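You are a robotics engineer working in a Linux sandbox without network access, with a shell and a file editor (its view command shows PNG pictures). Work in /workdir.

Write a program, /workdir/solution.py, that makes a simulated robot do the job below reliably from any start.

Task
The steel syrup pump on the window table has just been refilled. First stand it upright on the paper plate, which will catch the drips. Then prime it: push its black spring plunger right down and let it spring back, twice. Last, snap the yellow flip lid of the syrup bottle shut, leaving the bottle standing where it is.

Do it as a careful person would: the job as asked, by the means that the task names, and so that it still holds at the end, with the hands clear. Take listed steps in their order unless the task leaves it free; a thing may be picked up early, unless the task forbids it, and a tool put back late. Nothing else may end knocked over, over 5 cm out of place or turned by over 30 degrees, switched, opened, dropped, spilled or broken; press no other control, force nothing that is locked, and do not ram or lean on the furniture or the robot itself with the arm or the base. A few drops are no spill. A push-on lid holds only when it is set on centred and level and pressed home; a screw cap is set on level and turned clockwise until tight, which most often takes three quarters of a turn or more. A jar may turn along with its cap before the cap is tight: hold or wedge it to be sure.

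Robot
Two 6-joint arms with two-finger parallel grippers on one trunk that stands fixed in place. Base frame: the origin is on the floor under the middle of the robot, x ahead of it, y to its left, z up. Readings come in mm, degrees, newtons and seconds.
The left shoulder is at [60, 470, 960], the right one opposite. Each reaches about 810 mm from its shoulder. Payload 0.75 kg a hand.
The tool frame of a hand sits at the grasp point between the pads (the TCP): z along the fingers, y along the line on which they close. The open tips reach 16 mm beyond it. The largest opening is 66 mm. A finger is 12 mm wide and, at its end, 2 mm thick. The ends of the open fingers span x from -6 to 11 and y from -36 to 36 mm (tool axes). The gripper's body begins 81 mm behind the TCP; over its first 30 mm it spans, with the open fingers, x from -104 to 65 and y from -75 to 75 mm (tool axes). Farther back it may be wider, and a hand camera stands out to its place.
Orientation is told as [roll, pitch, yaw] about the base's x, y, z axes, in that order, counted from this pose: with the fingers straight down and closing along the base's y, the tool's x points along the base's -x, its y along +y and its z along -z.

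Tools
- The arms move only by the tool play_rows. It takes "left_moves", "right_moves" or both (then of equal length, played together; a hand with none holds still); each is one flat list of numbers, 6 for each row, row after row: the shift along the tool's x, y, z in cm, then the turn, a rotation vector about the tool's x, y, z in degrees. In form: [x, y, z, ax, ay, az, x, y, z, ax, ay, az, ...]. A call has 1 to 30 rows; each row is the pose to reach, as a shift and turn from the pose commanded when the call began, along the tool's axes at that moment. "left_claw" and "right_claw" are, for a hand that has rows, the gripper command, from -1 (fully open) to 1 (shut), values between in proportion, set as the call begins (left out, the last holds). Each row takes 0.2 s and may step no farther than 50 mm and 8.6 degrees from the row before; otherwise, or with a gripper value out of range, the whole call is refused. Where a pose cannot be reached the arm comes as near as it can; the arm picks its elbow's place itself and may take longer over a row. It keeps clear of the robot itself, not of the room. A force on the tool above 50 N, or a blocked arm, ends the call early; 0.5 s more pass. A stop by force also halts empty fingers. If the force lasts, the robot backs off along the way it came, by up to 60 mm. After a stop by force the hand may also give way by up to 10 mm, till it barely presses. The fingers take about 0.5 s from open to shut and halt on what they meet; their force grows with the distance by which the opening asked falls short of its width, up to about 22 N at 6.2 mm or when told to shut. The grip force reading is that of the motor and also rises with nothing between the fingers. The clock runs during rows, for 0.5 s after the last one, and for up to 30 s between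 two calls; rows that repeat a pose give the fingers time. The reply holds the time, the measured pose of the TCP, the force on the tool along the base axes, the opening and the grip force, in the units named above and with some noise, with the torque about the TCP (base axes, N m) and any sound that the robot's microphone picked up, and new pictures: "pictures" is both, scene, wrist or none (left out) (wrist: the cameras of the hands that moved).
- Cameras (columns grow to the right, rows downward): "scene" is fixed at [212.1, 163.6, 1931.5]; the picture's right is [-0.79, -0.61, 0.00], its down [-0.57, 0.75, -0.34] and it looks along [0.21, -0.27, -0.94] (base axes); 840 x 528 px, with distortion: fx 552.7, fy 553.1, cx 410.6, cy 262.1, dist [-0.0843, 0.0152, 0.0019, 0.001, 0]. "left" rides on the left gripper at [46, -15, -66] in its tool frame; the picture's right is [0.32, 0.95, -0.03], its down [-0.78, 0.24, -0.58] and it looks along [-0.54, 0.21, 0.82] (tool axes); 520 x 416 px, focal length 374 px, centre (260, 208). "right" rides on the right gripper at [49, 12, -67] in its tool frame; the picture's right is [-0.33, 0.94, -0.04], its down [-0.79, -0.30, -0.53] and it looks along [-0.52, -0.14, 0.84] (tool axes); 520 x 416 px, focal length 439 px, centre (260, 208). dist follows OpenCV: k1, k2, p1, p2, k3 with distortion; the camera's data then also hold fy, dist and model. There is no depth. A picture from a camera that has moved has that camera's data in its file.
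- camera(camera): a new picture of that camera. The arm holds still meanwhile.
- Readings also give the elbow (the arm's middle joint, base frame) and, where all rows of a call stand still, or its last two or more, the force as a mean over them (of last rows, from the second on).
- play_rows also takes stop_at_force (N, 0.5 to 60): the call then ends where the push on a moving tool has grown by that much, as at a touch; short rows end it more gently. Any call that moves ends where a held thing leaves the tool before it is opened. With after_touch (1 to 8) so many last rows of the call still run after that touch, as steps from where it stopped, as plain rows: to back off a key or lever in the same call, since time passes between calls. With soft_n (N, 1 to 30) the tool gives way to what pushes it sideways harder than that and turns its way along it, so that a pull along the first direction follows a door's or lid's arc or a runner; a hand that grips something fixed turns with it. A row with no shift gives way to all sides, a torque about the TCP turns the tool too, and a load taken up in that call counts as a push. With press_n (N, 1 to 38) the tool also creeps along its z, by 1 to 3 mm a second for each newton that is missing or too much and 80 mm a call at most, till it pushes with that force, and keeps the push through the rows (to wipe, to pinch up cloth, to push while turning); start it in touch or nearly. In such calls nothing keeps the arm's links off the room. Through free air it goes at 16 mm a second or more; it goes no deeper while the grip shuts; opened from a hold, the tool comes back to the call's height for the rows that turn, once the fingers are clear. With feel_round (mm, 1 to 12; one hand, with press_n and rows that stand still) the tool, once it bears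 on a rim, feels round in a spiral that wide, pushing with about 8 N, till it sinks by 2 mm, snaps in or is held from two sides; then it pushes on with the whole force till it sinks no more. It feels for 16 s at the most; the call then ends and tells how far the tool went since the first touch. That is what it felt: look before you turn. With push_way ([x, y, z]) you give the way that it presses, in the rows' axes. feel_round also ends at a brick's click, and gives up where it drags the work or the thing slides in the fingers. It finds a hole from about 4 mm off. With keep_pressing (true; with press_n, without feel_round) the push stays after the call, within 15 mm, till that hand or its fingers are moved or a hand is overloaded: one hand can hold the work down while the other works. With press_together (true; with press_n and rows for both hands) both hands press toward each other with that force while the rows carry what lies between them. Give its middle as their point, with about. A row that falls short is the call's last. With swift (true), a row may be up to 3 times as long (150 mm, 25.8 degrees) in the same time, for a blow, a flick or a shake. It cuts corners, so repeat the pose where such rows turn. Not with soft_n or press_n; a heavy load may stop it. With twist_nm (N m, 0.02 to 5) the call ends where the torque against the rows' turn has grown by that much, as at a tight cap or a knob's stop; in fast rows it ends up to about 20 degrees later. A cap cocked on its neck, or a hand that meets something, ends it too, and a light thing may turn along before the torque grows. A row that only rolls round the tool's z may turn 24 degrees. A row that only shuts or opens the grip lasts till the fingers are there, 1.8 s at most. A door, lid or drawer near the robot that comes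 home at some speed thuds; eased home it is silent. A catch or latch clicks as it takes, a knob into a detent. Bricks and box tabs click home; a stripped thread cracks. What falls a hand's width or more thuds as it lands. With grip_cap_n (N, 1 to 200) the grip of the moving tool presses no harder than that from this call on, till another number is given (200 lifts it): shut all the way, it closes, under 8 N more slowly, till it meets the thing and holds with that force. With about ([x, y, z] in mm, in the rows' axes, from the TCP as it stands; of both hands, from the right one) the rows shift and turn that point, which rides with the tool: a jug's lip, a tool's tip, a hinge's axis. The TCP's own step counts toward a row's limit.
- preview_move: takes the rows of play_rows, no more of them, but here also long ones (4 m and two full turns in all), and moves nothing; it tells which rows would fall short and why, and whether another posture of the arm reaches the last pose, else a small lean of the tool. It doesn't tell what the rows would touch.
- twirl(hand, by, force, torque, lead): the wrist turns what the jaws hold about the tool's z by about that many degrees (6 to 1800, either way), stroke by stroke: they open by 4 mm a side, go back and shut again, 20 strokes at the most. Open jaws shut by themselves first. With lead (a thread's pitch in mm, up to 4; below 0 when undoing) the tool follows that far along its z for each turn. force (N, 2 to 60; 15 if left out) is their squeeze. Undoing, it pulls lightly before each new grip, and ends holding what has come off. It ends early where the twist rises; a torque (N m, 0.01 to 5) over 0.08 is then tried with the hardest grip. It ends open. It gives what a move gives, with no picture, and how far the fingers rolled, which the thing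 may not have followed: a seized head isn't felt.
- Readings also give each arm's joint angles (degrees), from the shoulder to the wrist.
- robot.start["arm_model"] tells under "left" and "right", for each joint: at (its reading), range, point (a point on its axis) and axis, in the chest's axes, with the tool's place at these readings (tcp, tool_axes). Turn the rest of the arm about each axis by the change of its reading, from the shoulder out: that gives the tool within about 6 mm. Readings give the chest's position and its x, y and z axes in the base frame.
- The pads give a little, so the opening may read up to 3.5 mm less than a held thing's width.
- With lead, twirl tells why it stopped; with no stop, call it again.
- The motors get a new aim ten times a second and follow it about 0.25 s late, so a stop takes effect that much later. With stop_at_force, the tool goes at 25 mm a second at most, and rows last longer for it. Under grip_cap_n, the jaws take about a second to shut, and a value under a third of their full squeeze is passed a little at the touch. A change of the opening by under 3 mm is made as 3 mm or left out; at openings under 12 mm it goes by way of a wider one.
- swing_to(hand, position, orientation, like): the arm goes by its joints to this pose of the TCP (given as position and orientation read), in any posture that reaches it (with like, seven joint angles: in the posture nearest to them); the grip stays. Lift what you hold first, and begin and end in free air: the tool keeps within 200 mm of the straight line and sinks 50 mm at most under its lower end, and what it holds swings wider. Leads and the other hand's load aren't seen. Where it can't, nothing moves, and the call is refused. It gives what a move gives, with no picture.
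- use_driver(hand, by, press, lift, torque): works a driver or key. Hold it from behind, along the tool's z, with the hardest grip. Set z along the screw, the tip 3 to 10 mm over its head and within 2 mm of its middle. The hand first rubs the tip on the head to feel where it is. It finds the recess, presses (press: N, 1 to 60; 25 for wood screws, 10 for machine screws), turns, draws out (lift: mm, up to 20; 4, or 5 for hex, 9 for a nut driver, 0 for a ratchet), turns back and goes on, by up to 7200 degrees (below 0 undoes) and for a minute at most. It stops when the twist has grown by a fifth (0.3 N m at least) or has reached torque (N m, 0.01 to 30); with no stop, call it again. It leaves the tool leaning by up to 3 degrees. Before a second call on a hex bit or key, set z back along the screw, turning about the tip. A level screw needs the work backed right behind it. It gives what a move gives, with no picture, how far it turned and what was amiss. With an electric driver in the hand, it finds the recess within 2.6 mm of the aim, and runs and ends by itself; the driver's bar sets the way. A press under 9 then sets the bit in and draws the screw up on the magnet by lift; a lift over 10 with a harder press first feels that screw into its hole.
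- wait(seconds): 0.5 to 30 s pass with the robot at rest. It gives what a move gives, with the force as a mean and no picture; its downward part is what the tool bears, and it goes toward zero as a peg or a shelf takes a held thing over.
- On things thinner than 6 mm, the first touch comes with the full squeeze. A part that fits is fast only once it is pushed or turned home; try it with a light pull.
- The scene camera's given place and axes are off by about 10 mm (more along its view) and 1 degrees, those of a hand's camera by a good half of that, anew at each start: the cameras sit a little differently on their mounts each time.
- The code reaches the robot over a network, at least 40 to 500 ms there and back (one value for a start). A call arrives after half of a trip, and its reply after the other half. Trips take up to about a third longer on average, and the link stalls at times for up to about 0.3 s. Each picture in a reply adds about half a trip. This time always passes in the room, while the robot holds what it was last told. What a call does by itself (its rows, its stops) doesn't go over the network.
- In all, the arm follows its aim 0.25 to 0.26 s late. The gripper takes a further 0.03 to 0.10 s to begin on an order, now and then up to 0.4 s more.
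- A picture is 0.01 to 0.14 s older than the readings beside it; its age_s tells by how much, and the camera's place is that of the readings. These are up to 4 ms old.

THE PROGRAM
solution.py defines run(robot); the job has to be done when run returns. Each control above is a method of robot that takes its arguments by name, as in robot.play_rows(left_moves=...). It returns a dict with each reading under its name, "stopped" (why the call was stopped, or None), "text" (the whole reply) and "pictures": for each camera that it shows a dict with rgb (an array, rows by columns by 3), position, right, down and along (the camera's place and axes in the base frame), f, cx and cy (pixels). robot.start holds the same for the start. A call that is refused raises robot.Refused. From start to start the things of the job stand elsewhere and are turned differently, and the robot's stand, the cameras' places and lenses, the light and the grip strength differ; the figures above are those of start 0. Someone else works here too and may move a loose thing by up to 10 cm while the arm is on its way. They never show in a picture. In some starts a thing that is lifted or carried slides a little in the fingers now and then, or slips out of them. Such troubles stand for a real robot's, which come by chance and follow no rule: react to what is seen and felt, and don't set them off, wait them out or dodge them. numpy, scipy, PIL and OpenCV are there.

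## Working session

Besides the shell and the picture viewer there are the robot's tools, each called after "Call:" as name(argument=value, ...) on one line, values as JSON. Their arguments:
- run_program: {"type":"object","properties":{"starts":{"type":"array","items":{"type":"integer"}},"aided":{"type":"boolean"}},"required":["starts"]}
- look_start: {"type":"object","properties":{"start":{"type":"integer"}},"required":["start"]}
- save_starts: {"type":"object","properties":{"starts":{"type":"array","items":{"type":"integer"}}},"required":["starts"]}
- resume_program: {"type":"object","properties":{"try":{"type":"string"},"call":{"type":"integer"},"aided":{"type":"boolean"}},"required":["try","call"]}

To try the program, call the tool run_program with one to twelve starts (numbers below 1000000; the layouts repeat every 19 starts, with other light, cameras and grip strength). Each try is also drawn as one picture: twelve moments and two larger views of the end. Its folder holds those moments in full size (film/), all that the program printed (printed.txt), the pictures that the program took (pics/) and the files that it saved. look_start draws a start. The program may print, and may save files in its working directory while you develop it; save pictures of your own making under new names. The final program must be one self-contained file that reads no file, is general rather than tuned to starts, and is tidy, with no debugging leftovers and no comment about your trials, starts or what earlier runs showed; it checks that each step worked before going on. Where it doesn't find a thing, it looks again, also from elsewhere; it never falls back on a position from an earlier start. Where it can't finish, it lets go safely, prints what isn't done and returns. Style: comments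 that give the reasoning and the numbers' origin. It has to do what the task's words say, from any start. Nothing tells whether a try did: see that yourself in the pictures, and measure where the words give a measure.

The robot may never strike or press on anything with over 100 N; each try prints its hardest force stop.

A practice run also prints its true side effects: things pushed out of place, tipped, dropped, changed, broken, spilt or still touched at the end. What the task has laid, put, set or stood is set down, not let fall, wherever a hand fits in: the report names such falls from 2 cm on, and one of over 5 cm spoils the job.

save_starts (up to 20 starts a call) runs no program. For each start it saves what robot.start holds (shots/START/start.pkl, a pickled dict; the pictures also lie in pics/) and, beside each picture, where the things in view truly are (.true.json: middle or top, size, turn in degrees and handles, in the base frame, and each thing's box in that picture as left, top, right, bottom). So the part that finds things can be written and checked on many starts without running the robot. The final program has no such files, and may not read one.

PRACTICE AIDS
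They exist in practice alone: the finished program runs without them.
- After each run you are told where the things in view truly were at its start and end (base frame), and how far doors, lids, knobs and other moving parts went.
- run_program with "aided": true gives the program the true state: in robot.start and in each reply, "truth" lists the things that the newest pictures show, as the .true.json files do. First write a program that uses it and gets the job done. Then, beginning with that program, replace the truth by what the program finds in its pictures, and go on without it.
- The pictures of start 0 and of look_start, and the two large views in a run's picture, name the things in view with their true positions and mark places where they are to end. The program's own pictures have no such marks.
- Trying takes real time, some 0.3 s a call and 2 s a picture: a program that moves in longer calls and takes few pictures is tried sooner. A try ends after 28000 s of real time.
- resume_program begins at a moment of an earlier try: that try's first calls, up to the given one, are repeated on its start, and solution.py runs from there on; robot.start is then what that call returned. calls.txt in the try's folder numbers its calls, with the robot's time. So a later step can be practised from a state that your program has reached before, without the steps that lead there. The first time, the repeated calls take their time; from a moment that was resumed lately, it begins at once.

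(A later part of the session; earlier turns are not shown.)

```bash
cd /workdir && cat src/e_arm.py
```

```text
# ---------------------------------------------------------------- the arms

# Link lengths and the crank of the upper arm, as worked out from arm_model.
UPPER_ARM, FOREARM, HAND, CRANK = 305.9, 300.0, 199.7, 11.23
# The joints' ranges less a margin.  The elbow stays a little bent, and the wrist bent
# to one side, so that no path meets a singular posture.
JOINT_LOW = np.array([-130.0, -90.0, 25.0, -160.0, 12.0, -165.0])
JOINT_HIGH = np.array([130.0, 67.0, 160.0, 160.0, 120.0, 165.0])
# Folded up beside the table, as the left arm stands when the robot starts.
PARKED = np.array([0.0, -19.0, 90.0, 0.0, 109.0, 0.0])
LEVERS = np.array([10, 10, 7, 4, 4, 4])       # about as many mm does the hand go per degree
OPEN, SHUT, WIDEST = -1.0, 1.0, 66.0

# Measured by moving each joint to and fro, with and without a load.
STIFFNESS = np.array([2.0, 2.3, 4.0, 0.7, 1.0, 0.5])      # N m per degree
FRICTION = np.array([0.0, 0.8, 0.4, 0.1, 0.1, 0.1])       # degrees of lag, on the low side
OWN_SAG = 2.0                                             # the empty arm sags as under this load

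# Balls (x, y, z, radius; tool axes) that cover the gripper behind its fingers:
# the rail, the camera, the bracket opposite, the motor and the wrist.
HAND_BALLS = np.array([(x, y, -97, 21) for x in (-15, 5) for y in (-56, -19, 19, 56)]
                      + [(50, 0, -82, 32), (-60, 0, -115, 26), (-95, 0, -122, 30),
                         (0, 0, -140, 42), (0, 0, -195, 42)], float)


def hand_axes(azimuth, dip):
    """Fingers pointing along azimuth and dip below level, with the camera on top.

    From there it looks down on the work, with the dark table behind it.
    """
    return about_z(azimuth) @ about_y(90 + dip) @ about_z(180)


def between(start, end, step=15.0):
    """Poses on the straight way from one pose to another, the first left out."""
    shift, spin = end[0] - start[0], turn_vector(start[1].T @ end[1])
    count = int(max(np.linalg.norm(shift) / step, np.linalg.norm(spin) / (step / 4))) + 1
    return [(start[0] + shift * k / count, start[1] @ turn(spin * k / count))
            for k in range(1, count + 1)]


def allowed(path):
    return bool(np.all((np.array(path) > JOINT_LOW) & (np.array(path) < JOINT_HIGH)))


def ramp(start, end, count):
    """Evenly spaced values from start to end, the first left out."""
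    return list(np.linspace(start, end, count + 1)[1:])


def sweep(start, end, step):
    """Postures from start to end, so many that no joint moves the hand by much over step mm."""
    return ramp(start, end, int(np.linalg.norm((end - start) * LEVERS) / step) + 1)


class Arm:
    """One arm: its kinematics, its last readings and the posture it was last told."""

    def __init__(self, robot, side):
        self.robot, self.side = robot, side
        self.shoulder = np.add(robot.start["chest position"], robot.start["arm_model"][side]["point"][1])
        self.skew = np.eye(3)           # the hand's true axes in the read ones, as far as known
        self.read(robot.start)
        self.aim = self.q
        self.way = np.zeros(6)          # the sense in which each joint was last driven
        self.mount = None
        self.heard = ""

    def read(self, reply):
        self.position = np.array(reply[self.side + "_position"], float)
        angles = Rotation.from_euler("xyz", reply[self.side + "_orientation"], degrees=True)
        self.axes = angles.as_matrix() @ np.diag([-1.0, 1.0, -1.0]) @ self.skew
        self.q = self.joints((self.position, self.axes))
        self.force = np.array(reply[self.side + "_ft_force"], float)
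        self.opening = reply[self.side + "_opening"]

    def bearing(self, point):
        return azimuth_of(point - self.shoulder)

    def links(self, q):
        """Elbow, wrist and the tool's pose at six joint angles."""
        waist = about_z(q[0])
        elbow = self.shoulder + UPPER_ARM * waist @ about_y(q[1] + CRANK)[:, 2]
        forearm = waist @ about_y(q[1] + q[2])
        wrist = elbow + FOREARM * forearm[:, 2]
        axes = forearm @ about_z(q[3]) @ about_y(q[4]) @ about_z(q[5])
        return elbow, wrist, (wrist + HAND * axes[:, 2], axes @ self.skew)

    def joints(self, pose):
        """Joint angles for a pose, elbow up; out of reach gives a straight elbow."""
        axes = pose[1] @ self.skew.T
        wrist = pose[0] - HAND * axes[:, 2] - self.shoulder
        cosine = (wrist @ wrist - UPPER_ARM ** 2 - FOREARM ** 2) / (2 * UPPER_ARM * FOREARM)
        bend = np.arccos(np.clip(cosine, -1, 1))
        lean = (np.arctan2(np.hypot(wrist[0], wrist[1]), wrist[2])
                - np.arctan2(FOREARM * np.sin(bend), UPPER_ARM + FOREARM * np.cos(bend)))
        waist, lean, bend = azimuth_of(wrist), np.degrees(lean), np.degrees(bend)
        m = (about_z(waist) @ about_y(lean + bend)).T @ axes
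        return np.r_[waist, lean - CRANK, bend + CRANK, np.degrees(
            [np.arctan2(m[1, 2], m[0, 2]), np.arccos(np.clip(m[2, 2], -1, 1)), np.arctan2(m[2, 1], -m[2, 0])])]

    def pose(self, q):
        return self.links(q)[2]

    def tipped(self, q, azimuth, height):
        """The posture with q's first three joints whose hand is tipped to bring the tool to height."""
        wrist, hand = self.links(q)[1], HAND * self.skew[2]
        dip = np.arcsin(np.clip((wrist[2] - height) / HAND, -1, 1)) + np.arctan2(hand[0], hand[2])
        axes = hand_axes(azimuth, np.degrees(dip))
        return self.joints((wrist + axes @ hand, axes))

    def give(self, q):
        """Degrees by which each joint yields to a newton hanging on the tool."""
        drops = [self.pose(q)[0][2] - self.pose(q + step)[0][2] for step in 0.01 * np.eye(6)]
        return np.array(drops) / 1000 / np.radians(0.01) / STIFFNESS

    def balls(self, path, opening):
        """Centres and radii of balls that cover fingers, hand and forearm along a path."""
        fingers = np.concatenate([finger_corners(opening, side, (0, 12, 24, 36, 50, 70, 95)) for side in (-1, 1)])
        hand = np.r_[fingers, HAND_BALLS[:, :3]]
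        centres = [np.r_[position + hand @ axes.T, np.linspace(elbow, wrist, 6)]
                   for elbow, wrist, (position, axes) in map(self.links, path)]
        return np.array(centres), np.r_[np.zeros(len(fingers)), HAND_BALLS[:, 3], np.full(6, 40.0)]

    def play(self, aims, claw=None):
        """Aim at postures, a row each.  A stop by the robot means that something is amiss."""
        poses = [self.pose(q) for q in [self.aim] + aims]
        poses = [pose for pair in itertools.pairwise(poses) for pose in between(*pair, 33)]
        for first in range(0, len(poses), 30):
            position, axes = self.pose(self.aim)
            part = poses[first:first + 30]
            rows = [(self.skew @ ((p - position) @ axes) / 10, self.skew @ turn_vector(axes.T @ a))
                    for p, a in part]
            order = {self.side + "_moves": np.ravel(rows).tolist()}
            if claw is not None:
                order[self.side + "_claw"] = claw
            reply = self.robot.play_rows(**order)
            self.read(reply)
            self.heard += str(reply.get("heard", ""))
            self.aim = self.q if reply["stopped"] else self.joints(part[-1])
            if reply["stopped"]:
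                raise Stopped(reply["stopped"])

    def follow(self, path, load=None, push=0.0):
        """Lead the joints along a path, each aimed ahead by what friction and load take.

        With load given, the sag is reckoned from it.  Otherwise it is taken as it reads
        now, so that repeating a move removes its error; push adds that much downward force.
        """
        sag = self.q + FRICTION * self.way - self.aim - push * self.give(self.q)
        aims = []
        for last, q in itertools.pairwise([self.q] + path):
            self.way = np.where(np.abs(q - last) > 0.03, np.sign(q - last), self.way)
            if load is not None:
                sag = (OWN_SAG + load) * self.give(q)
            aims.append(q + FRICTION * self.way - sag)
        # Taking up the slack is spread over some rows; the last row lets the arm come to rest.
        self.play(sweep(self.aim, aims[0], 10) + aims[1:] + aims[-1:])

    def move(self, position, axes, step=12.0, load=None):
        """In a straight line, by about step millimetres a row."""
        path = [self.joints(pose) for pose in between((self.position, self.axes), (position, axes), step)]
        self.follow(path, load)

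    def settle(self, position, axes, within=2.0, step=12.0):
        """Move, and make up for what friction has kept back."""
        for _ in range(4):
            self.move(position, axes, step)
            if np.linalg.norm(position - self.position) < within:
                return
        if np.linalg.norm(position - self.position) > within + 6:
            raise Trouble(f"something holds the {self.side} hand back")

    def grip(self, claw):
        self.play([self.aim] * 4, claw)

    def snapshot(self):
        """The hand camera's picture, with the camera's stated place in tool axes."""
        picture = self.robot.camera(camera=self.side)["pictures"][self.side]
        view = View(picture)
        return View(picture, (view.position - self.position) @ self.axes, self.axes.T @ view.axes)

    def look(self):
        """A view from the hand's camera, placed where it truly sits, less the fingers."""
        picture = self.robot.camera(camera=self.side)["pictures"][self.side]
        view = View(picture, self.position + self.axes @ self.mount[0], self.axes @ self.mount[1])
        for side in (-1, 1):
            finger = finger_corners(self.opening - 2, side, (-1, 60))
            view.free[view.covered_by(self.position + finger @ self.axes.T)] = 0
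        keep("hand", view, self)
        return view

    def calibrate(self):
        """Find the camera's mount.  Part closed, both fingers are sure to be in view."""
        for opening in (48.0, 58.0, 40.0):
            self.grip(1 - 2 * opening / WIDEST)
            view = self.snapshot()
            position, axes, quality = fit_mount(view, self.opening)
            dbg("mount", self.side, position, quality)
            self.mount = (position, axes) if quality > 0.7 else (view.position, view.axes)
            if quality > 0.7:
                break
        self.grip(OPEN)

    def straighten(self, spin, point):
        """Take the hand to be turned by spin from how it seemed; corrects a point seen from it."""
        skew = turn_vector(self.skew @ turn(spin @ self.axes))
        self.skew = turn(skew / max(1, np.linalg.norm(skew) / 10))      # it is mostly under 6 degrees
        local = (point - self.position) @ self.axes
        self.axes = self.pose(self.q)[1]
        dbg("skew", self.side, spin, skew)
        return self.position + self.axes @ local

    def reconcile(self, before, there, here):
        """A thing seemed there with the tool at before, and here now: the hand must be askew."""
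        step = self.position - before
        # A short step tells little, as the two measurements differ by a millimetre or two anyway.
        return self.straighten(np.degrees(np.cross(step, here - there)) / (step @ step + 30 ** 2), here)

    def viewpoint(self, target, axes, distance):
        """Where the tool shows target from that distance, between the open fingers."""
        camera = self.mount[0]
        sight = unit(np.array([2.0, 0.0, TIP_Z]) - camera)
        return target - axes @ (camera + distance * sight)
```

```bash
cd /workdir && cat src/f_table.py
```

```text
# ---------------------------------------------------------------- what stands where

# Room to keep from a thing: one that the hand's own camera has just measured, and any other.
TIGHT, WIDE = 2.0, 20.0
# Someone may shift a thing by 10 cm; half as much again allows for our own errors.
STRAY = 150.0


def post_gap(points, top, radius):
    """Distance from an upright cylinder that stands on the table."""
    out, above = level_distance(points, top) - radius, points[..., 2] - top[2]
    return np.where((out > 0) & (above > 0), np.hypot(out, above), np.maximum(out, above))


def rod_gap(points, start, end, radius):
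    span = end - start
    along = np.clip((points - start) @ span / (span @ span), 0, 1)
    return np.linalg.norm(points - start - along[..., None] * span, axis=-1) - radius


def outlet(pump):
    return pump.top + SPOUT_LENGTH * heading(pump.spout) - SPOUT_DEPTH * UP


def pump_gap(balls, pump):
    centres, radii = balls
    gaps = [post_gap(centres, pump.top, NECK_FOOT[0]),
            post_gap(centres, pump.top - 62 * UP, PUMP_RADIUS),
            rod_gap(centres, pump.top - SPOUT_DEPTH * UP, outlet(pump), 5),
            rod_gap(centres, outlet(pump), outlet(pump) - 15 * UP, 8)]
    return (np.min(gaps, axis=0) - radii).min()


def round_hinge(bottle, angle, radius):
    """A point in the lid's plane of swing; angle 0 lies over the cap, 90 above the hinge."""
    return bottle.cap + bottle.size * about_z(bottle.hinge) @ (HINGE + about_y(angle) @ [-radius, 0, 0])


def lid_gap(balls, bottle):
    centres, radii = balls
    local = HINGE + ((centres - bottle.cap) @ about_z(bottle.hinge) / bottle.size - HINGE) @ about_y(bottle.angle)
    local[..., 2] = np.abs(local[..., 2] - LID_THICKNESS / 2)
    return (bottle.size * post_gap(local, LID_THICKNESS / 2 * UP, CAP_RADIUS) - radii).min()


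def bottle_gap(balls, bottle):
    centres, radii = balls
    return min((post_gap(centres, bottle.cap, BOTTLE_RADIUS * bottle.size) - radii).min(), lid_gap(balls, bottle))


class Table:
    """The things as they were last seen, and the arms' ways between them."""

    def __init__(self, robot, arms):
        self.robot, self.arms = robot, arms
        self.plate = self.pump = self.bottle = None
        self.strokes, self.lid_shut = 0, False
        self.offset = np.zeros(3)       # the scene camera's error, once a hand has measured it

    @property
    def height(self):
        return self.plate[2] - PLATE_HEIGHT

    def scene(self):
        picture = self.robot.camera(camera="scene")["pictures"]["scene"]
        view = View(picture, np.add(picture["position"], self.offset))
        keep("scene", view)
        return view

    def update(self, view, names=("plate", "pump", "bottle")):
        """Look for things in a view; returns the names of those that it does not show."""
        missing = []
        for name in names:
            if name == "plate":
                found = (find_plate(view, view.middle(USUAL_TABLE + PLATE_HEIGHT), 700, 15)
                         if self.plate is None else find_plate(view, self.plate, STRAY, 0.5))
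            elif self.plate is None:                  # the plate tells the table's height
                found = None
            elif name == "pump":
                near, reach = (self.plate, 420) if self.pump is None else (self.pump.top, 2 * STRAY)
                found = find_pump(view, at_height(near, self.height + PUMP_HEIGHT), reach, 3)
            else:
                near, reach = (self.plate, 420) if self.bottle is None else (self.bottle.cap, STRAY)
                found = find_bottle(view, at_height(near, self.height), reach, 3, self.bottle and self.bottle.hinge)
            if found is None:
                missing.append(name)
            else:
                setattr(self, name, found)
        return missing

    def park(self, but=None):
        for arm in self.arms:
            if arm is not but:
                self.travel(arm, PARKED)
                if arm.opening < WIDEST - 3:
                    arm.grip(OPEN)

    def survey(self):
        """Find things with the arms out of the way, and failing that from the hands."""
        self.park()
        missing = self.update(self.scene())
        for arm in self.arms:
            for waist in (-35, -70, 35, 70):
                if missing:
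                    self.travel(arm, np.r_[waist, PARKED[1:]])
                    missing = self.update(arm.look(), self.update(self.scene(), missing))
            self.travel(arm, PARKED)
        if missing:
            raise Trouble("cannot see the " + " or the ".join(missing))

    def align(self, shift):
        """Move the scene camera, and all that it has seen, by its measured error."""
        self.offset = self.offset + shift
        self.plate = self.plate + shift
        self.pump = self.pump._replace(top=self.pump.top + shift)
        self.bottle = self.bottle._replace(cap=self.bottle.cap + shift)

    def room(self, balls, pump_margin=WIDE, bottle_margin=WIDE, pump=None):
        """The least room to spare between the balls and the things, beyond the margins."""
        centres, radii = balls
        gaps = [(centres[..., 2] - radii).min() - WIDE
                - (USUAL_TABLE + PLATE_HEIGHT if self.plate is None else self.plate[2])]
        if self.pump is None or self.bottle is None:        # they might stand anywhere
            return gaps[0] - PUMP_HEIGHT
        return min(*gaps, pump_gap(balls, pump or self.pump) - pump_margin,
                   bottle_gap(balls, self.bottle) - bottle_margin)

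    def travel(self, arm, goal):
        """Go to a posture by the joints, with the shoulder raised as far as the things ask."""
        if np.abs(goal - arm.q).max() < 3:
            return
        ways = []
        for lift in (0, 8, 16, 25, 35):
            up = lift * np.eye(6)[1]
            corners = [arm.q, arm.q - up, goal - up, goal]
            path = [q for pair in itertools.pairwise(corners) for q in sweep(*pair, 25)]
            balls, radii = arm.balls(path, WIDEST)
            rooms = np.array([self.room((centres, radii)) for centres in balls])
            # Both ends may be tight, so it is the whole way's lack of room that counts.
            ways.append((np.sum(np.maximum(50 - rooms, 0) ** 2) + 20 * lift, lift, path))
        dbg("travel", arm.side, goal, [(round(w[0]), w[1]) for w in ways])
        arm.follow(min(ways)[2], load=0)
```

```bash
cd /workdir && cat src/g_job.py
```

```text
# ---------------------------------------------------------------- the pump onto the plate

# Only the neck fits between the fingers.  It tapers upward, so they end up under the
# knob, where the pump hangs plumb and cannot slide through.
GRIP_DEPTH, HANG_DEPTH = 38.0, 30.0       # of the tool below the knob's top: at first, and then
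PUMP_WEIGHT = 10.0                        # from the joints' sag with the full pump
CARRY_HEIGHT = PLATE_HEIGHT + 18.0        # of the pump's foot: over the rim even if it hangs askew
# The spout reaches almost to the rim, so the pump stands this far back from the middle.
SET_BACK = 23.0
# The pump is as much as the arm bears: wrist and elbow lift it, but the shoulder can only
# hold or lower it.  So the fingers start dipped, and lift by coming up to about level.
# Tipped higher they would meet the pump's shoulder, and steeper they would shed the knob.
GRIP_DIPS, CARRY_DIPS = (12, 18), (-2, 5, 12)
FAR, NEAR = 250.0, 135.0                  # the camera's distances for finding and for measuring

Carry = namedtuple("Carry", "merit path pump")


def grip_point(pump, axes):
    """The pads' middle, 3 mm above the tool's axis, goes just past the neck's axis."""
    return pump.top - GRIP_DEPTH * UP + axes @ [-3, 0, 3]


def backed_out(position, axes):
    """From a grip on the neck, straight back till the fingertips are clear of the knob."""
    return position - 50 * heading(azimuth_of(axes[:, 2]))


def plan_carry(table, arm, start, spout, target, ahead=0.0):
    """The best level way from the posture start to over target, or None.

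    The pump's foot hangs by ahead farther from the hand than its neck.
    """
    position, axes = arm.pose(start)
    first = azimuth_of(axes[:, 2])
    side = np.sign(wrapped(first - arm.bearing(position)))
    ways = []
    # Where the plate is nearer than the pump, the hand swings aside instead of drawing in.
    for swing, dip in itertools.product(range(12, 100, 5), CARRY_DIPS):
        last = first + wrapped(arm.bearing(target) + side * swing - first)
        place = target - SET_BACK * heading(spout + last - first)
        pump = Pump(at_height(place, table.height + PUMP_HEIGHT), spout + last - first, 0)
        axes = hand_axes(last, dip)
        down = grip_point(pump, axes) - ahead * heading(last)
        end = arm.joints((at_height(down, position[2]), axes))
        leaving = [arm.joints((point, axes)) for point in (down, backed_out(down, axes))]
        if end[1] < start[1] - 0.3 or not allowed([end] + leaving):
            continue
        count = int(level_distance(position, place) / 35 + abs(last - first) / 20) + 1
        turns = ramp(0, last - first, count)
        path = [arm.tipped(q, first + turned, position[2]) for q, turned in zip(ramp(start, end, count), turns)]
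        dips = [-np.degrees(np.arcsin(arm.pose(q)[1][2, 2])) for q in path]
        if not allowed(path) or min(dips) < CARRY_DIPS[0] - 4:
            continue
        carried = np.array([arm.pose(q)[0] + [-60 * UP, -120 * UP, 90 * heading(spout + turned) + 10 * UP]
                            for q, turned in zip(path, turns)]), [PUMP_RADIUS, PUMP_RADIUS, 20]
        room = min(bottle_gap(balls, table.bottle) for balls in
                   (carried, arm.balls(path, 30), arm.balls(leaving, WIDEST))) - WIDE
        if room > -WIDE / 2:
            ways.append(Carry(min(room, 25) - abs(last - first) / 10 - swing / 10 - abs(dip) / 4
                              - max(45 - end[2], 0) - max(25 - end[4], 0) / 2, path, pump))
    return max(ways, key=lambda way: way.merit, default=None)


def plan_grip(table, pump, target):
    """The arm and the hand's axes with which the pump is best taken to target, or None."""
    ways = []
    for arm, swing, dip in itertools.product(table.arms, (-60, -45, -33, -23, -15, 15, 23, 33, 45, 60), GRIP_DIPS):
        azimuth = arm.bearing(pump.top) + swing
        axes = hand_axes(azimuth, dip)
        point = grip_point(pump, axes)
        path = [arm.joints((p, axes)) for p in (arm.viewpoint(point, axes, FAR), backed_out(point, axes), point)]
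        # The spout must not come down on a finger when the pump settles in the grip.
        spout_room = abs(wrapped(pump.spout - azimuth + 180)) - 55
        room = min(table.room(arm.balls(path, WIDEST), TIGHT, WIDE / 2, pump), spout_room / 4)
        if allowed(path) and room > 0:
            lifted = arm.tipped(path[-1], azimuth, pump.top[2] - HANG_DEPTH + CARRY_HEIGHT)
            carry = plan_carry(table, arm, lifted, pump.spout, target)
            if carry:
                merit = carry.merit + 3 * min(room, 6) - abs(abs(swing) - 23) / 10 - dip / 4 - max(45 - path[-1][2], 0)
                ways.append((merit, arm, axes, swing, dip, room, carry))
    best = max(ways, key=lambda way: way[0], default=None)
    dbg("grip plan", len(ways), best and (best[1].side, best[0], best[3:6], best[6].merit, best[6].path[-1]))
    return best and best[1:3]


def measure_pump(arm, last, reach):
    pump = find_pump(arm.look(), last.top, reach, reach / 5, last.spout)
    if pump is None:
        raise Trouble("the pump is not where it was seen")
    return pump


def unmoved(pump, last):
    return level_distance(pump.top, last.top) < 10 and abs(wrapped(pump.spout - last.spout)) < 15


def approach_pump(table, arm, axes, depth):
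    """Bring the hand close to a spot depth below the knob's top, measuring on the way."""
    planned, plate = table.pump, table.plate
    outlook = arm.joints((arm.viewpoint(planned.top - depth * UP, axes, FAR), axes))
    table.travel(arm, outlook)
    # The hand's camera alone could not tell the scene camera's error from someone's doing.
    if "pump" in table.update(table.scene()) or not unmoved(table.pump, planned):
        table.survey()                                  # the arm may only have been in the way
        if not unmoved(table.pump, planned):
            raise Trouble("the pump has been moved")
        table.travel(arm, outlook)
    if level_distance(table.plate, plate) > 10:
        raise Trouble("the plate has been moved")
    table.pump, table.plate = planned, plate            # as seen with nothing in the way
    far, before = measure_pump(arm, planned, 70), arm.position
    # The pump stands upright; if it seems to lean, that is the hand's error.
    far = far._replace(top=arm.straighten(-far.lean, far.top))
    arm.move(arm.viewpoint(far.top - depth * UP, axes, NEAR), axes)
    table.align(arm.reconcile(before, far.top, measure_pump(arm, far, 25).top) - planned.top)


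def holds_pump(arm):
    """The neck is 28 to 40 mm thick, and the pads give by up to 3.5 mm."""
    return 2 * NECK_TOP[0] - 5 < arm.opening < 2 * NECK_FOOT[0] + 2


def standing_height(table, arm):
    """The tool's height at which the held pump stands; the taper tells how far it has slid."""
    return table.pump.top[2] - np.interp(arm.opening, (27, 32), (HANG_DEPTH, GRIP_DEPTH + 2))


def bear(table, arm, q, load=None):
    """Go to a posture with the pump; the wrist makes up for any sag or slide."""
    azimuth = azimuth_of(arm.pose(q)[1][:, 2])
    for _ in range(4):
        goal = arm.tipped(np.r_[q[0], max(q[1], arm.q[1]), q[2:]], azimuth,
                          standing_height(table, arm) + CARRY_HEIGHT)
        arm.follow(ramp(arm.q, goal, int(np.linalg.norm(arm.pose(goal)[0] - arm.position) / 7) + 2), load)
        show(arm, "bear")
        if not holds_pump(arm):
            raise Trouble("the pump has slipped from the fingers")
        if arm.position[2] > standing_height(table, arm) + CARRY_HEIGHT - 5:
            return
        load = None
    raise Trouble("the pump is too heavy to keep above the plate's rim")


def set_down(table, arm):
    """Lower the pump till it stands, let go and draw the hand back."""
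    if holds_pump(arm):
        # The tool is level with the shoulder, so that joint alone takes it straight down.
        drop = (arm.position[2] - standing_height(table, arm) - PLATE_FLOOR) / level_distance(arm.position, arm.shoulder)
        goal = arm.q + np.degrees(drop) * np.eye(6)[1]
        arm.follow(ramp(arm.q, goal, 10))
        show(arm, "lowered")
        for load in (PUMP_WEIGHT / 2, 0):
            arm.follow([goal + 0.3 * np.eye(6)[1]], load)
        show(arm, "unloaded")
    arm.grip(OPEN)
    show(arm, "opened")
    arm.move(backed_out(arm.position, arm.axes) + 3 * UP, arm.axes, 6, load=2)
    show(arm, "backed")


def place_pump(table):
    plan = plan_grip(table, table.pump, table.plate)
    if plan is None:
        raise Trouble("no arm can take the pump to the plate")
    arm, axes = plan
    approach_pump(table, arm, axes, GRIP_DEPTH)
    point = grip_point(table.pump, axes)
    arm.settle((point + 3 * backed_out(point, axes)) / 4, axes, 3)
    show(arm, "entry")
    try:
        arm.settle(point, axes, step=6)
        show(arm, "at")
        arm.grip(SHUT)
        show(arm, "shut")
        if not holds_pump(arm):
            raise Trouble("the fingers have missed the pump's neck")
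        bear(table, arm, arm.q, PUMP_WEIGHT)
        for _ in range(3):
            plate = table.plate
            carry = plan_carry(table, arm, arm.q, table.pump.spout, plate, np.interp(arm.opening, (27, 31), (-9, 12)))
            if carry is None:
                raise Trouble("the plate is out of this grip's reach")
            for q in carry.path:
                bear(table, arm, q)
            table.pump = carry.pump
            dbg("carried", carry.pump.top - table.plate, grip_point(carry.pump, arm.axes) - arm.position, azimuth_of(arm.axes[:, 2]), arm.q)
            dbg("hanging", arm.look() and 0)
            table.update(table.scene(), ["plate"])
            if level_distance(plate, table.plate) < 8:
                break
    finally:
        set_down(table, arm)


def stands_on_plate(table, slack=0):
    """On the plate's flat middle, with the outlet inside the rim."""
    dbg("on plate", level_distance(table.pump.top, table.plate), level_distance(outlet(table.pump), table.plate))
    return (level_distance(table.pump.top, table.plate) < 35 + slack
            and level_distance(outlet(table.pump), table.plate) < PLATE_RADIUS - 30 + slack)
```

```bash
cd /workdir && cat src/h_press.py src/i_run.py dev/dbg.py dev/sum.py
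```

```text
# ---------------------------------------------------------------- priming

# With shut fingers dipped by over 20 degrees, this is their lowest point (tool axes).
FINGERTIP = np.array([-4.0, 0.0, TIP_Z - 1])


def press(arm, deepest, enough):
    """Push straight down, a little harder each time, till enough(heights, forces) says so.

    The soft joints would let the tip wander and tip the thing over, so it is steered back
    over its spot when it strays.  Returns the fingertip's least height, and lets go.
    """
    start, axes = arm.position, arm.axes
    heights, forces = [], []
    with contextlib.suppress(Stopped):              # the robot's own limit is 50 N
        for _ in range(22):
            heights.append((arm.position + arm.axes @ FINGERTIP)[2])
            forces.append(arm.force[2])
            show(arm, "press", heights[-1] - deepest, (arm.position - start)[:2])
            if enough(heights, forces) or heights[-1] < deepest:
                break
            spot = start if level_distance(arm.position, start) > 1.2 else arm.position
            arm.follow([arm.joints((at_height(spot, arm.position[2] - 2), axes))], push=2)
    for _ in range(2):
        with contextlib.suppress(Stopped):          # the limit may also be met in turning back
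            arm.move(start, axes, 6, load=0)
    show(arm, "released")
    return min(heights)


def plan_plunger(table):
    """The arm and the hand's axes for the plunger: the nearer the shoulder, the stiffer."""
    top, ways = table.pump.top, []
    for arm, swing, dip in itertools.product(table.arms, (-60, -45, -30, -18, 18, 30, 45, 60), (24, 30, 38, 48)):
        axes = hand_axes(arm.bearing(top) + swing, dip)
        touch = top - axes @ FINGERTIP
        path = [arm.joints((p, axes)) for p in (arm.viewpoint(top, axes, FAR), touch + 25 * UP, touch + 8 * UP)]
        room = table.room(arm.balls(path, 0), -WIDE, WIDE)
        if allowed(path) and room > 0:
            merit = (min(room, 20) + dip / 2 - abs(swing) / 6 - max(55 - min(q[2] for q in path), 0)
                     - level_distance(top, arm.shoulder) / 4)
            ways.append((merit, arm, axes, swing, dip, room, path[-1]))
    if not ways:
        raise Trouble("no arm reaches the plunger")
    best = max(ways, key=lambda way: way[0])
    dbg("plunger plan", best[1].side, best[3:], level_distance(top, best[1].shoulder))
    return best[1:3]


def stroke_plunger(table, arm, axes):
    """Press the plunger and let go; tells whether it went right down."""
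    top = table.pump.top
    bottom = top[2] - STROKE

    def bottomed(heights, forces):
        """The spring yields a millimetre to about 2.5 N as read; at the bottom, 8 N do nothing."""
        arrived = next(k for k, height in enumerate(heights) if height < heights[-1] + 0.7)
        idle_steps = len(heights) - 1 - arrived
        return heights[-1] < bottom + 4 and idle_steps >= (1 if forces[-1] > 40 else 2) and forces[-1] > forces[arrived] + 4

    arm.grip(SHUT)
    arm.settle(top + 25 * UP - axes @ FINGERTIP, axes, 6)
    arm.settle(top + 10 * UP - axes @ FINGERTIP, axes, 3)
    lowest = press(arm, bottom - 10, bottomed)
    dbg("stroke", lowest - bottom)
    return bottom - 10 < lowest < bottom + 5


def prime_pump(table):
    arm, axes = plan_plunger(table)
    approach_pump(table, arm, axes, 15)
    while table.strokes < 2:
        if not stroke_plunger(table, arm, axes):
            raise Trouble("the plunger has not gone right down")
        table.strokes += 1
        arm.move(arm.viewpoint(table.pump.top - 15 * UP, axes, NEAR), axes)
        arm.grip(OPEN)
        table.pump = measure_pump(arm, table.pump, 15)


# ---------------------------------------------------------------- the lid

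# The middle of the shut fingers' end (tool axes) is led round the hinge at this radius.
PADDLE, SWEEP_RADIUS = np.array([3.0, 0.0, 14.0]), 33.0


def sweep_points(bottle, axes):
    """The tool's way: in from the side under the open lid, then round the hinge till over the cap."""
    under = round_hinge(bottle, bottle.angle + 65, 50)
    beside = under - 30 * heading(azimuth_of(axes[:, 2]))
    angles = np.linspace(bottle.angle + 50, 50, int(bottle.angle / 28) + 2)
    arc = [round_hinge(bottle, angle, SWEEP_RADIUS) for angle in angles]
    return [point - axes @ PADDLE for point in [at_height(beside, bottle.cap[2] + 50), beside, under] + arc]


def plan_lid(table):
    """The arm and the hand's axes for the lid: the fingers lie about along its hinge."""
    bottle, ways = table.bottle, []
    for arm, side, skew, dip in itertools.product(table.arms, (-1, 1), range(60, 121, 10), (22, 30, 40, 50)):
        axes = hand_axes(bottle.hinge + side * skew, dip)
        points = [arm.viewpoint(bottle.cap, axes, FAR)] + sweep_points(bottle, axes)
        path = np.array([arm.joints((point, axes)) for point in points])
        if not allowed(path) or np.ptp(path[:, 3]) > 90:
            continue
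        room = table.room(arm.balls(path, 0), WIDE, -np.inf)
        if room > 0:
            entry = lid_gap(arm.balls(path[2:4], 0), bottle)
            merit = (min(room, 20) + 3 * min(entry, 10) - abs(skew - 95) / 10 - abs(dip - 30) / 10
                     - max(55 - path[:, 2].min(), 0) - max(25 - path[:, 4].min(), 0)
                     - level_distance(bottle.cap, arm.shoulder) / 20)
            ways.append((merit, arm, axes, side * skew, dip, room, entry, path[-1]))
    if not ways:
        raise Trouble("no arm reaches the lid")
    best = max(ways, key=lambda way: way[0])
    dbg("lid plan", best[1].side, best[3:])
    return best[1:3]


def approach_bottle(table):
    """Bring a hand over the bottle.  From afar the hinge's side is unsure, so the plan may change."""
    for _ in range(3):
        planned = table.bottle
        arm, axes = plan_lid(table)
        table.park(but=arm)
        table.travel(arm, arm.joints((arm.viewpoint(planned.cap, axes, FAR), axes)))
        view = arm.look()
        seen = (track_bottle(view, planned, 70, 16)
                or find_bottle(view, at_height(planned.cap, table.height), STRAY, 8, planned.hinge))
        if seen is None:
            break
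        table.bottle = seen
        if level_distance(seen.cap, planned.cap) < 25 and abs(wrapped(seen.hinge - planned.hinge)) < 8:
            return arm, axes
    raise Trouble("the bottle is not where it was seen")


def measure_bottle(table, arm, axes):
    last = table.bottle
    arm.move(arm.viewpoint(last.cap + 10 * (UP + heading(last.hinge)), axes, NEAR + 20), axes)
    if arm.opening < WIDEST - 3:
        arm.grip(OPEN)
    bottle = track_bottle(arm.look(), last, 30, 3)
    if bottle is None:
        raise Trouble("the bottle is not where it was seen")
    table.bottle = bottle
    show(arm, "Lseen", bottle.cap)


def shut_lid(table):
    arm, axes = approach_bottle(table)
    far, before = table.bottle, arm.position
    measure_bottle(table, arm, axes)
    table.bottle = table.bottle._replace(cap=arm.reconcile(before, far.cap, table.bottle.cap))
    arm.heard = ""
    if table.bottle.angle > 40:
        arm.grip(SHUT)
        for point in sweep_points(table.bottle, axes):
            arm.settle(point, axes, 3, 6)
            show(arm, "Lsweep", arm.position - point)
        arm.move(arm.position + 25 * UP, axes)
        measure_bottle(table, arm, axes)
    if table.bottle.angle > 40:
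        raise Trouble("the lid has not come down")
    spot = round_hinge(table.bottle, 0, CAP_RADIUS + 10) + LID_THICKNESS * UP
    arm.grip(SHUT)
    arm.settle(spot + 35 * UP - axes @ FINGERTIP, axes, 6)
    arm.settle(spot + 15 * UP - axes @ FINGERTIP, axes)
    press(arm, spot[2] - 15, lambda *_: "click" in arm.heard)
    measure_bottle(table, arm, axes)
    if "click" not in arm.heard:
        raise Trouble("the lid has not clicked")
    table.lid_shut = True


# ---------------------------------------------------------------- the job

STEPS = {place_pump: "stand the pump on the plate", prime_pump: "prime the pump twice",
         shut_lid: "snap the bottle's lid shut"}
TRIES = 4


def steps_left(table):
    done = [table.pump is not None and stands_on_plate(table, 8 if table.strokes else 0),
            table.strokes >= 2, table.lid_shut]
    return [step for step, is_done in zip(STEPS, done) if not is_done]


def run(robot):
    """Look at the table, do the first step that is still to do, and look again."""
    table = Table(robot, [Arm(robot, "left"), Arm(robot, "right")])
    tries = dict.fromkeys(STEPS, 0)
    try:
        for arm in table.arms:
            arm.calibrate()
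        table.survey()
        while (steps := steps_left(table)) and tries[steps[0]] < TRIES:
            tries[steps[0]] += 1
            try:
                steps[0](table)
            except (Trouble, robot.Refused) as trouble:
                print(f"Trying to {STEPS[steps[0]]}: {trouble}.")
                dbg("TROUBLE", str(trouble))
            table.survey()
    except (Trouble, robot.Refused) as trouble:
        print(f"Giving up: {trouble}.")
    for step in steps_left(table):
        print(f"Not done: {STEPS[step]}.")


import pickle as _pickle
np.set_printoptions(precision=1,suppress=True,linewidth=250,legacy='1.25')
_LOG=[]; _OUT=[]; _T={}
def _r(x):
    if isinstance(x,(float,np.floating)): return round(float(x),2)
    if isinstance(x,(tuple,list)): return [_r(y) for y in x]
    if isinstance(x,np.ndarray): return np.round(x,1 if np.abs(x).max()>2 else 2).tolist()
    return x
def dbg(*a): _OUT.append(' '.join(str(_r(x)).replace(',','') for x in (_T.get('t',0),)+a))
def truth(n): return _T.get(n)
_N=('maple syrup pump','maple syrup pump head','paper plate','cane syrup bottle','cane syrup bottle flip lid')
def note(tag,**k): _LOG.append(('note',dict(k,tag=tag),{}))
def keep(tag,v,arm=None,**k):
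    note(tag,picture=v.picture,position=v.position,axes=v.axes,tool=None if arm is None else (arm.position,arm.axes),opening=None if arm is None else arm.opening,side=None if arm is None else arm.side,
         truth={n:truth(n) for n in _N},t=_T.get('t',0),**k)
def show(a,tag,*more):
    p,h,pl,b,l=[truth(n) for n in _N]; s=()
    if tag[0]=='L' or (tag in('press','released') and b and level_distance(a.position,np.array(b['centre']))<80):
        if b and l: s=(l['now'],b['centre'][:2],b['foot_top_z'][1],b['tilt'],b['yaw'])
    elif p and h: s=(h['now'],np.array(h['handles'][0])-a.position,p['foot_top_z'][0]-pl['foot_top_z'][0],p['tilt'])
    dbg(tag,*more,'p',a.position,'e',(a.q-a.aim)[1:5],'F',a.force.round().astype(int),a.opening,'|',*s)
class _Log:
    def __init__(s,robot):
        s.r=robot; s.start=robot.start; s.Refused=robot.Refused; _LOG.clear(); _OUT.clear(); _T.clear(); s.add('start',{},robot.start)
    def add(s,n,k,o):
        _LOG.append((n,k,o)); _T['t']=o.get('time_s',_T.get('t'))
        for t in o.get('truth') or []:
            old=_T.get(t['name'])
            if old and t['name'] in(_N[2],_N[3]) and np.linalg.norm(np.subtract(old['centre'],t['centre']))>8: dbg('   MOVED',t['name'],old['centre'],t['centre'],old['yaw'],t['yaw'])
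            _T[t['name']]=t
        extra={a:b for a,b in o.items() if a in('stopped','heard') and b}
        if extra: dbg('   !!',str(extra)[:130])
    def __getattr__(s,n):
        f=getattr(s.r,n)
        def g(**k):
            o=f(**k); s.add(n,k,o); return o
        return g
_run=run
def run(robot):
    try: _run(_Log(robot))
    finally: _pickle.dump(_LOG,open('log.pkl','wb')); open('dbg.txt','w').write('\n'.join(_OUT)+'\n')
import sys,re,glob,pickle,numpy as np
num=lambda s:[float(x) for x in re.findall(r'-?\d+\.?\d*',s)]
for d in sorted(sum((glob.glob(f'/workdir/runs/{a}*') for a in sys.argv[1:]),[]),key=lambda d:num(d)):
    L=open(d+'/dbg.txt').read().splitlines(); g=lambda t:[l for l in L if l.split(' ',1)[1].startswith(t)]
    F=lambda l:np.array(num(re.search(r'F \[([^]]*)\]',l)[1])); E=lambda l:num(re.search(r' e \[([^]]*)\]',l)[1]); T=lambda l:num(l.split('|')[1]) or [np.nan]*6
    o=[d.split('/')[-1]]
    B=g('bear')
    if B: o+=['carry',''.join(l.split("'")[1][0] if "'" in l else '-' for l in g('grip plan')),'h%.0f-%.0f tilt%.0f F%.0f e%.1f'%(min(T(l)[-2] for l in B),max(T(l)[-2] for l in B),max(T(l)[-1] for l in B),max(np.linalg.norm(F(l)) for l in B),max(E(l)[0] for l in B))]
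    log=pickle.load(open(d+'/log.pkl','rb')); tr={}
    for n,k,r in log:
        for t in r.get('truth') or []: tr[t['name']]=t
    C=g('carried')
    if C and tr:
        c=num(C[-1])[1:]; e=np.subtract(tr['maple syrup pump']['centre'],tr['paper plate']['centre'])[:2]; a=np.radians(c[6]); R=np.array([[np.cos(a),np.sin(a)],[-np.sin(a),np.cos(a)]])
        y=np.radians(tr['maple syrup pump']['yaw']-90)
        o+=['err',(R@(e-c[:2])).round().astype(int),'arm',(-R@c[3:5]).round().astype(int),'out%.0f'%np.linalg.norm(e+100*np.array([np.cos(y),np.sin(y)]))]
    if g('on plate'): o+=['seen%.0f/%.0f'%tuple(num(g('on plate')[-1])[1:])]
    o+=['|']+['%s%.0f'%(l.split()[3][0],num(l)[-1]) for l in g('plunger plan')]; cur=[]; lid=False
    for l in L:
        w=l.split()[1]
        if w=='lid': lid=True; o+=['|',l.split()[3][0]+'%.0f'%num(l)[1]]
        if w=='press': cur.append(l)
        if w=='stroke':
            full=[F(x)[2] for x in cur if T(x)[0]>=12.7]
            o+=['%.1f@%s/%.0f e%.1f d%.1f'%(max(T(x)[0] for x in cur),'%.0f'%full[0] if full else '-',max(np.linalg.norm(F(x)) for x in cur),-min(E(x)[0] for x in cur),num(l)[1])]; cur=[]
        if w=='released' and lid: o+=['F%.0f tilt%.0f d%.0f'%(F(cur[-1])[2],max(T(x)[-2] for x in cur),num(cur[-1])[1]-15)]; cur=[]
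        if w=='track': o+=['(%.0f %.2f)'%(num(l)[6],num(l)[10])]
    o+=['q%.2f'%min(num(l)[6] for l in g('pump'))] if g('pump') else []
    print(*o)
    for l in L:
        if re.search('MOVED|TROUBLE|stopped|thud',l): print('     ',l[:150])
```

```bash
cd /workdir && for f in lib v9 v6 t1 t2 v5 p1 v1; do echo "#### $f"; cat dev/$f.py; done; cat dev/mk.sh; ls runs | tr '\n' ' '; df -h . | tail -1
```

```text
#### lib
import glob,pickle,os,json,sys
for _f in sorted(glob.glob('/workdir/src/*.py')): exec(compile(open(_f).read(),_f,'exec'))
np.set_printoptions(precision=2,suppress=True,linewidth=200)
class Fake:
    def __init__(s,start): s.start=start
def save(f,im): cv2.imwrite(f,np.ascontiguousarray(im[...,::-1]))
def tile(ims,cols):
    ims=list(ims)+[ims[0]*0]*(-len(ims)%cols)
    return np.vstack([np.hstack(ims[i:i+cols]) for i in range(0,len(ims),cols)])
def jac(a,q):
    p,R=a.links(q)[2]; J=[]
    for d in np.eye(6)*1e-3:
        p2,R2=a.links(q+d)[2]; J.append(np.r_[(p2-p)/1000,np.radians(turn_vector(R2@R.T))]/np.radians(1e-3))
    return np.array(J).T
DBG=[]
def dbg(*a): DBG.append(a)
def wrap(a): return (a+180)%360-180
def draw(v,outs,c=None,half=None,size=300):
    im=v.picture['rgb']
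    if c is None: o=np.zeros(2); k=size/im.shape[1]; im=cv2.resize(im,None,fx=k,fy=k,interpolation=cv2.INTER_AREA if k<1 else cv2.INTER_CUBIC)
    else:
        h=int(half/v.pixel_size(c)); o=v.project(c).astype(int)-h; k=size/2/h
        im=cv2.resize(np.pad(im,((900,900),(900,900),(0,0)))[o[1]+900:o[1]+900+2*h,o[0]+900:o[0]+900+2*h],(size,size),interpolation=cv2.INTER_CUBIC)
    im=np.ascontiguousarray(im)
    for P in outs:
        for p in (v.project(P)-o+.5)*k-.5: cv2.circle(im,tuple(np.round(np.clip(p,-9999,9999)).astype(int).tolist()),1,(255,0,0),-1)
    return im
def noteview(k):
    v=View(k['picture'],k['position'],k['axes'])
    if k.get('tool') is not None:
        for side in(-1,1): v.free[v.covered_by(k['tool'][0]+finger_corners(k['opening']-2,side,(-1,60))@k['tool'][1].T)]=0
    return v
#### v9
# hand views with the pump held
exec(open('/workdir/dev/lib.py').read())
ims=[]
for d in sorted(sum((glob.glob(f'/workdir/runs/{a}*') for a in sys.argv[1:]),[])):
    L=pickle.load(open(d+'/log.pkl','rb'))
    for k in [k for n,k,o in L if n=='note' and k['tag']=='hand' and 20<k['opening']<42][:1]:
        v=noteview(k); p,ax=k['tool']; T=k['truth']; top=np.array(T['maple syrup pump head']['handles'][0]); u=unit(top-T['maple syrup pump']['centre']); lean=np.degrees(np.cross(UP,u))[:2]
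        fits=[]
        for dz in(28,34,40,46):
          for dx in(-8,-3,2):
            for t in(-4,3,10):
                x0=np.r_[p+dz*UP+dx*ax[:,2],t*ax[:2,1]]
                fits.append(fit_outline([v],pump_outline,x0,[8,8,8,6,6],None,narrowing(24)))
        x,q=max(fits,key=lambda f:f[1]); R=about_z(azimuth_of(ax[:,2]))
        print(d[-8:],k['opening'],'top',(x[:3]-p)@R,'true',(top-p)@R,'lean',x[3:]@R[:2,:2],'true',lean@R[:2,:2],'q %.2f'%q,sum(f[1]>q-.05 for f in fits))
        P,_,seen=pump_outline(x,v); ims.append(draw(v,[P[seen&v.shows(v.project(P))]],size=360))
save('/workdir/pics/v9.png',tile(ims[-8:],4))
#### v6
# track_bottle on all hand views of the lid step
exec(open('/workdir/dev/lib.py').read())
import time
ims=[]
for a in sys.argv[1:]:
    L=pickle.load(open(f'{a}/log.pkl','rb')); last=None
    for k in [k for n,k,o in L if n=='note' and k['tag']=='hand']:
        b,l=k['truth']['cane syrup bottle'],k['truth']['cane syrup bottle flip lid']
        if not b or not l: continue
        cap=np.r_[b['centre'][:2],b['foot_top_z'][1]]; v=noteview(k)
        if np.linalg.norm(v.middle(cap[2])-cap)>75 or np.linalg.norm(v.position-cap)>300: continue
        first=last is None
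        if first: last=Bottle(cap+[9,-12,6],1.0,azimuth_of(l['axis'])-90+9,120)
        DBG.clear(); t0=time.time(); r=track_bottle(v,last,70 if first else 20,8 if first else 3)
        if not DBG: print(a,k['t'],'none'); continue
        d=DBG[-1]; x=d[1]
        print(a[5:],k['t'],'err',x[:3]+x[3]*162*UP-cap,'size %.2f/%.2f hinge %.0f angle %.0f/%.0f q %.2f s %.2f'%(x[3],b['size'][2]/162,wrap(x[4]-azimuth_of(l['axis'])+90),x[5],l['now'],d[3],d[4]),x[6:],round(time.time()-t0,1))
        P,_,seen=bottle_outline(x,v); ims.append(draw(v,[P[seen]],cap+10*UP,55,300))
        last=r or last
save('/workdir/pics/v6.png',tile(ims[-20:],min(5,len(ims))))
#### t1
exec(open('/workdir/dev/lib.py').read())
ims=[]
for d in sorted(sum((glob.glob(f'/workdir/runs/{a}*') for a in sys.argv[1:]),[])):
    L=pickle.load(open(d+'/log.pkl','rb')); arms={s:Arm(Fake(L[0][2]),s) for s in('left','right')}; o=[]; held=False
    for n,k,r in L:
        if n=='note' and k['tag']=='scene' and held:
            v=noteview(k); ims.append(draw(v,[],np.array(k['truth']['maple syrup pump']['centre'])-40*UP,150,300))
        if n!='play_rows': continue
        s='left' if 'left_moves' in k else 'right'; a=arms[s]; a.read(r); held=holds_pump(a)
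        if not held: continue
        T={t['name']:t for t in r['truth']}; ax=unit(np.subtract(T['maple syrup pump']['centre'],T['maple syrup pump head']['handles'][0]))
        az=azimuth_of(a.axes[:,2]); l=np.degrees(ax@about_z(az))
        o.append('%.0f/%.0f:%.0f,%.0f'%(a.opening,-np.degrees(np.arcsin(a.axes[2,2])),l[0],l[1]))
    print(d[-9:],*o)
save('/workdir/pics/t1.png',tile(ims[:10],5))
#### t2
exec(open('/workdir/dev/lib.py').read())
np.set_printoptions(precision=1,legacy='1.25',floatmode='fixed',sign=' ')
from scipy.optimize import least_squares
for d in sorted(sum((glob.glob(f'/workdir/runs/{a}*') for a in sys.argv[1:]),[])):
    L=pickle.load(open(d+'/log.pkl','rb')); far=None; cnt=0
    for k in [k for n,k,o in L if n=='note' and k['tag']=='hand']:
        h=k['truth']['maple syrup pump head']; top=np.array(h['handles'][0]); v=noteview(k); dist=np.linalg.norm(v.position-top)
        if unit(top-30*UP-v.position)@v.axes[:,2]<.95 or not 95<dist<300: continue
        p,ax=k['tool']
        if dist>180:
            find_pump(v,top,70,14,0); x=DBG[-1][1]; x,q=fit_outline([v],pump_outline,x,[30,30,30,8,8]); far=x,p,q
        elif far and cnt<2:
            R=turn([far[0][3],far[0][4],0]).T
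            v2=View(v.picture,p+R@(v.position-p),R@v.axes); v2.free=v.free; find_pump(v2,far[1]+R@(far[0][:3]-far[1]),25,6,0); x,q,s=DBG[-1][1:4]
            m1=R@(far[0][:3]-far[1]); m2=x[:3]-p
            r=least_squares(lambda u:np.r_[u[:3]+about_z(u[3])@m1+far[1]-top,u[:3]+about_z(u[3])@m2+p-top],np.zeros(4)); u=r.x; E=about_z(u[3])@R
            print(d[-8:],k['side'][0],'rot(tool)',turn_vector(E)@ax,'tcp',u[:3]@ax,'wrist',(u[:3]-(E-np.eye(3))@ax[:,2]*HAND)@ax,'res %.1f'%np.linalg.norm(r.fun),'lean2',x[3:],'q %.2f %.2f %.2f'%(far[2],q,s)); far=None; cnt+=1
#### v5
# usage: v5.py run idx...  -> tile of hand/scene views noted in the log
exec(open('/workdir/dev/lib.py').read())
ims=[]
for a in sys.argv[1:]:
    if '_start' in a:
        L=pickle.load(open(f'/workdir/runs/{a}/log.pkl','rb')); N=[k for n,k,o in L if n=='note' and k['tag']=='hand']
        print(a,[(i,k['t']) for i,k in enumerate(N)])
    else: ims.append(N[int(a)]['picture']['rgb'])
save('/workdir/pics/v5.png',tile(ims,min(3,len(ims))))
#### p1
exec(open('/workdir/dev/lib.py').read())
np.set_printoptions(precision=0,legacy='1.25')
import time
def world(s):
    T={}
    for k in range(s,76,19):
        for f in glob.glob(f'shots/{k}/pics/*.true.json'): T.update({t['name']:t for t in json.load(open(f))['things']})
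    st=pickle.load(open(f'shots/{s}/start.pkl','rb')); arms=[Arm(Fake(st),x) for x in('left','right')]
    for a,y in zip(arms,(-14,12)): a.mount=np.array([48.,y,-66]),None
    t=Table(None,arms); t.plate=at_height(np.array(T['paper plate']['centre']),790)
    t.pump=Pump(at_height(np.array(T['maple syrup pump']['centre']),1004),T['maple syrup pump']['yaw']-90,0)
    if 'cane syrup bottle' in T and 'cane syrup bottle flip lid' in T:
        b=T['cane syrup bottle']; l=T['cane syrup bottle flip lid']
        t.bottle=Bottle(np.r_[b['centre'][:2],770+b['size'][2]],b['size'][2]/162,azimuth_of(l['axis'])-90,l['now'])
    else: t.bottle=Bottle(np.array([392.,-635,932]),1,-51,109)
    return t
if __name__=='__main__':
  for s in range(19):
    t=world(s); DBG.clear(); t0=time.time()
    g=plan_grip(t,t.pump,t.plate)
    if not g: print(s,'no grip'); continue
    a,ax=g; q=a.joints((grip_point(t.pump,ax),ax)); c=plan_carry(t,a,a.tipped(q,azimuth_of(ax[:,2]),1008),t.pump.spout,t.plate); t.pump=c.pump
    d=DBG[-1]; print(s,d[1],d[2][0][0],np.array(d[2][2]),q,c.path[-1],round(c.merit),round(wrapped(c.pump.spout)),end=' ')
    for f in(plan_plunger,plan_lid):
        try: f(t); d=DBG[-1]; print('|',d[1][0],np.array(d[2][:-1]),d[2][-1][2:5],end=' ')
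        except Trouble as e: print(e,end=' ')
    print(round(time.time()-t0,1))
#### v1
exec(open('/workdir/dev/lib.py').read())
import time
S=[int(a) for a in sys.argv[1:]] or sorted(int(s) for s in os.listdir('shots'))
ims=[];E=[]
for s in S:
    st=pickle.load(open(f'shots/{s}/start.pkl','rb')); T={}
    for f in glob.glob(f'shots/{s}/pics/*.true.json'): T.update({t['name']:t for t in json.load(open(f))['things']})
    v=View(st['pictures']['scene']); t0=time.time(); DBG.clear()
    mid=v.position+v.axes[:,2]*(790-v.position[2])/v.axes[2,2]
    pl=find_plate(v,mid,700,15)
    pu=find_pump(v,pl+214*UP,420,3); bo=find_bottle(v,pl-20*UP,420,3)
    Q={d[0]:d[2] for d in DBG}; X={d[0]:d[1] for d in DBG}
    e0=pl-T['paper plate']['centre']-10*UP
    if 'cane syrup bottle' not in T: print(s,bo.hinge.round(),bo.angle.round()); continue
    try:
        e1=pu.top-T['maple syrup pump']['centre']-134*UP-e0; sp=wrap(pu.spout-T['maple syrup pump']['yaw']+90)
        b=T['cane syrup bottle']; l=T['cane syrup bottle flip lid']
        e2=bo.cap-np.r_[b['centre'][:2],b['foot_top_z'][1]]-e0; h=wrap(bo.hinge-azimuth_of(l['axis'])+90); an=bo.angle-l['now']
    except Exception as ex: print(s,'FAIL',ex,Q); continue
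    row=np.r_[e0,e1,sp,pu.lean,e2,h,an,Q['plate'],Q['pump'],Q['bottle'],DBG[-2][3],DBG[-1][3],time.time()-t0]; E.append(row)
    bad=np.abs(e1).max()>20 or abs(sp)>10 or np.abs(e2).max()>22 or abs(h)>20 or abs(an)>25
    if bad or len(S)<13:
        print(s,row.round(1)); o=bottle_outline(X['bottle'],v); ims.append(draw(v,[o[0][o[2]]],bo.cap,70,220)); o=pump_outline(X['pump'],v); ims.append(draw(v,[o[0][o[2]]],pu.top-40*UP,110,220))
E=np.array(E); print('mean',E.mean(0),'\nstd',E.std(0),'\nmin',E.min(0),'\nmax',E.max(0))
if ims: save('/tmp/a.png',tile(ims[:24],6))
cd /workdir; cat src/*.py dev/dbg.py > solution.py
002_start0 003_start0 007_start0 008_start0 008_start13 008_start5 009_start0 010_start0 011_start0 012_start0 013_start0 014_start0 015_start0 017_start1 017_start8 018_start10 018_start2 018_start3 018_start4 018_start5 018_start6 018_start7 018_start9 019_start9 020_start10 020_start11 020_start12 020_start13 020_start14 020_start3 020_start4 020_start5 020_start6 020_start7 /dev/vda        252G  2.8G   79G   4% /
```

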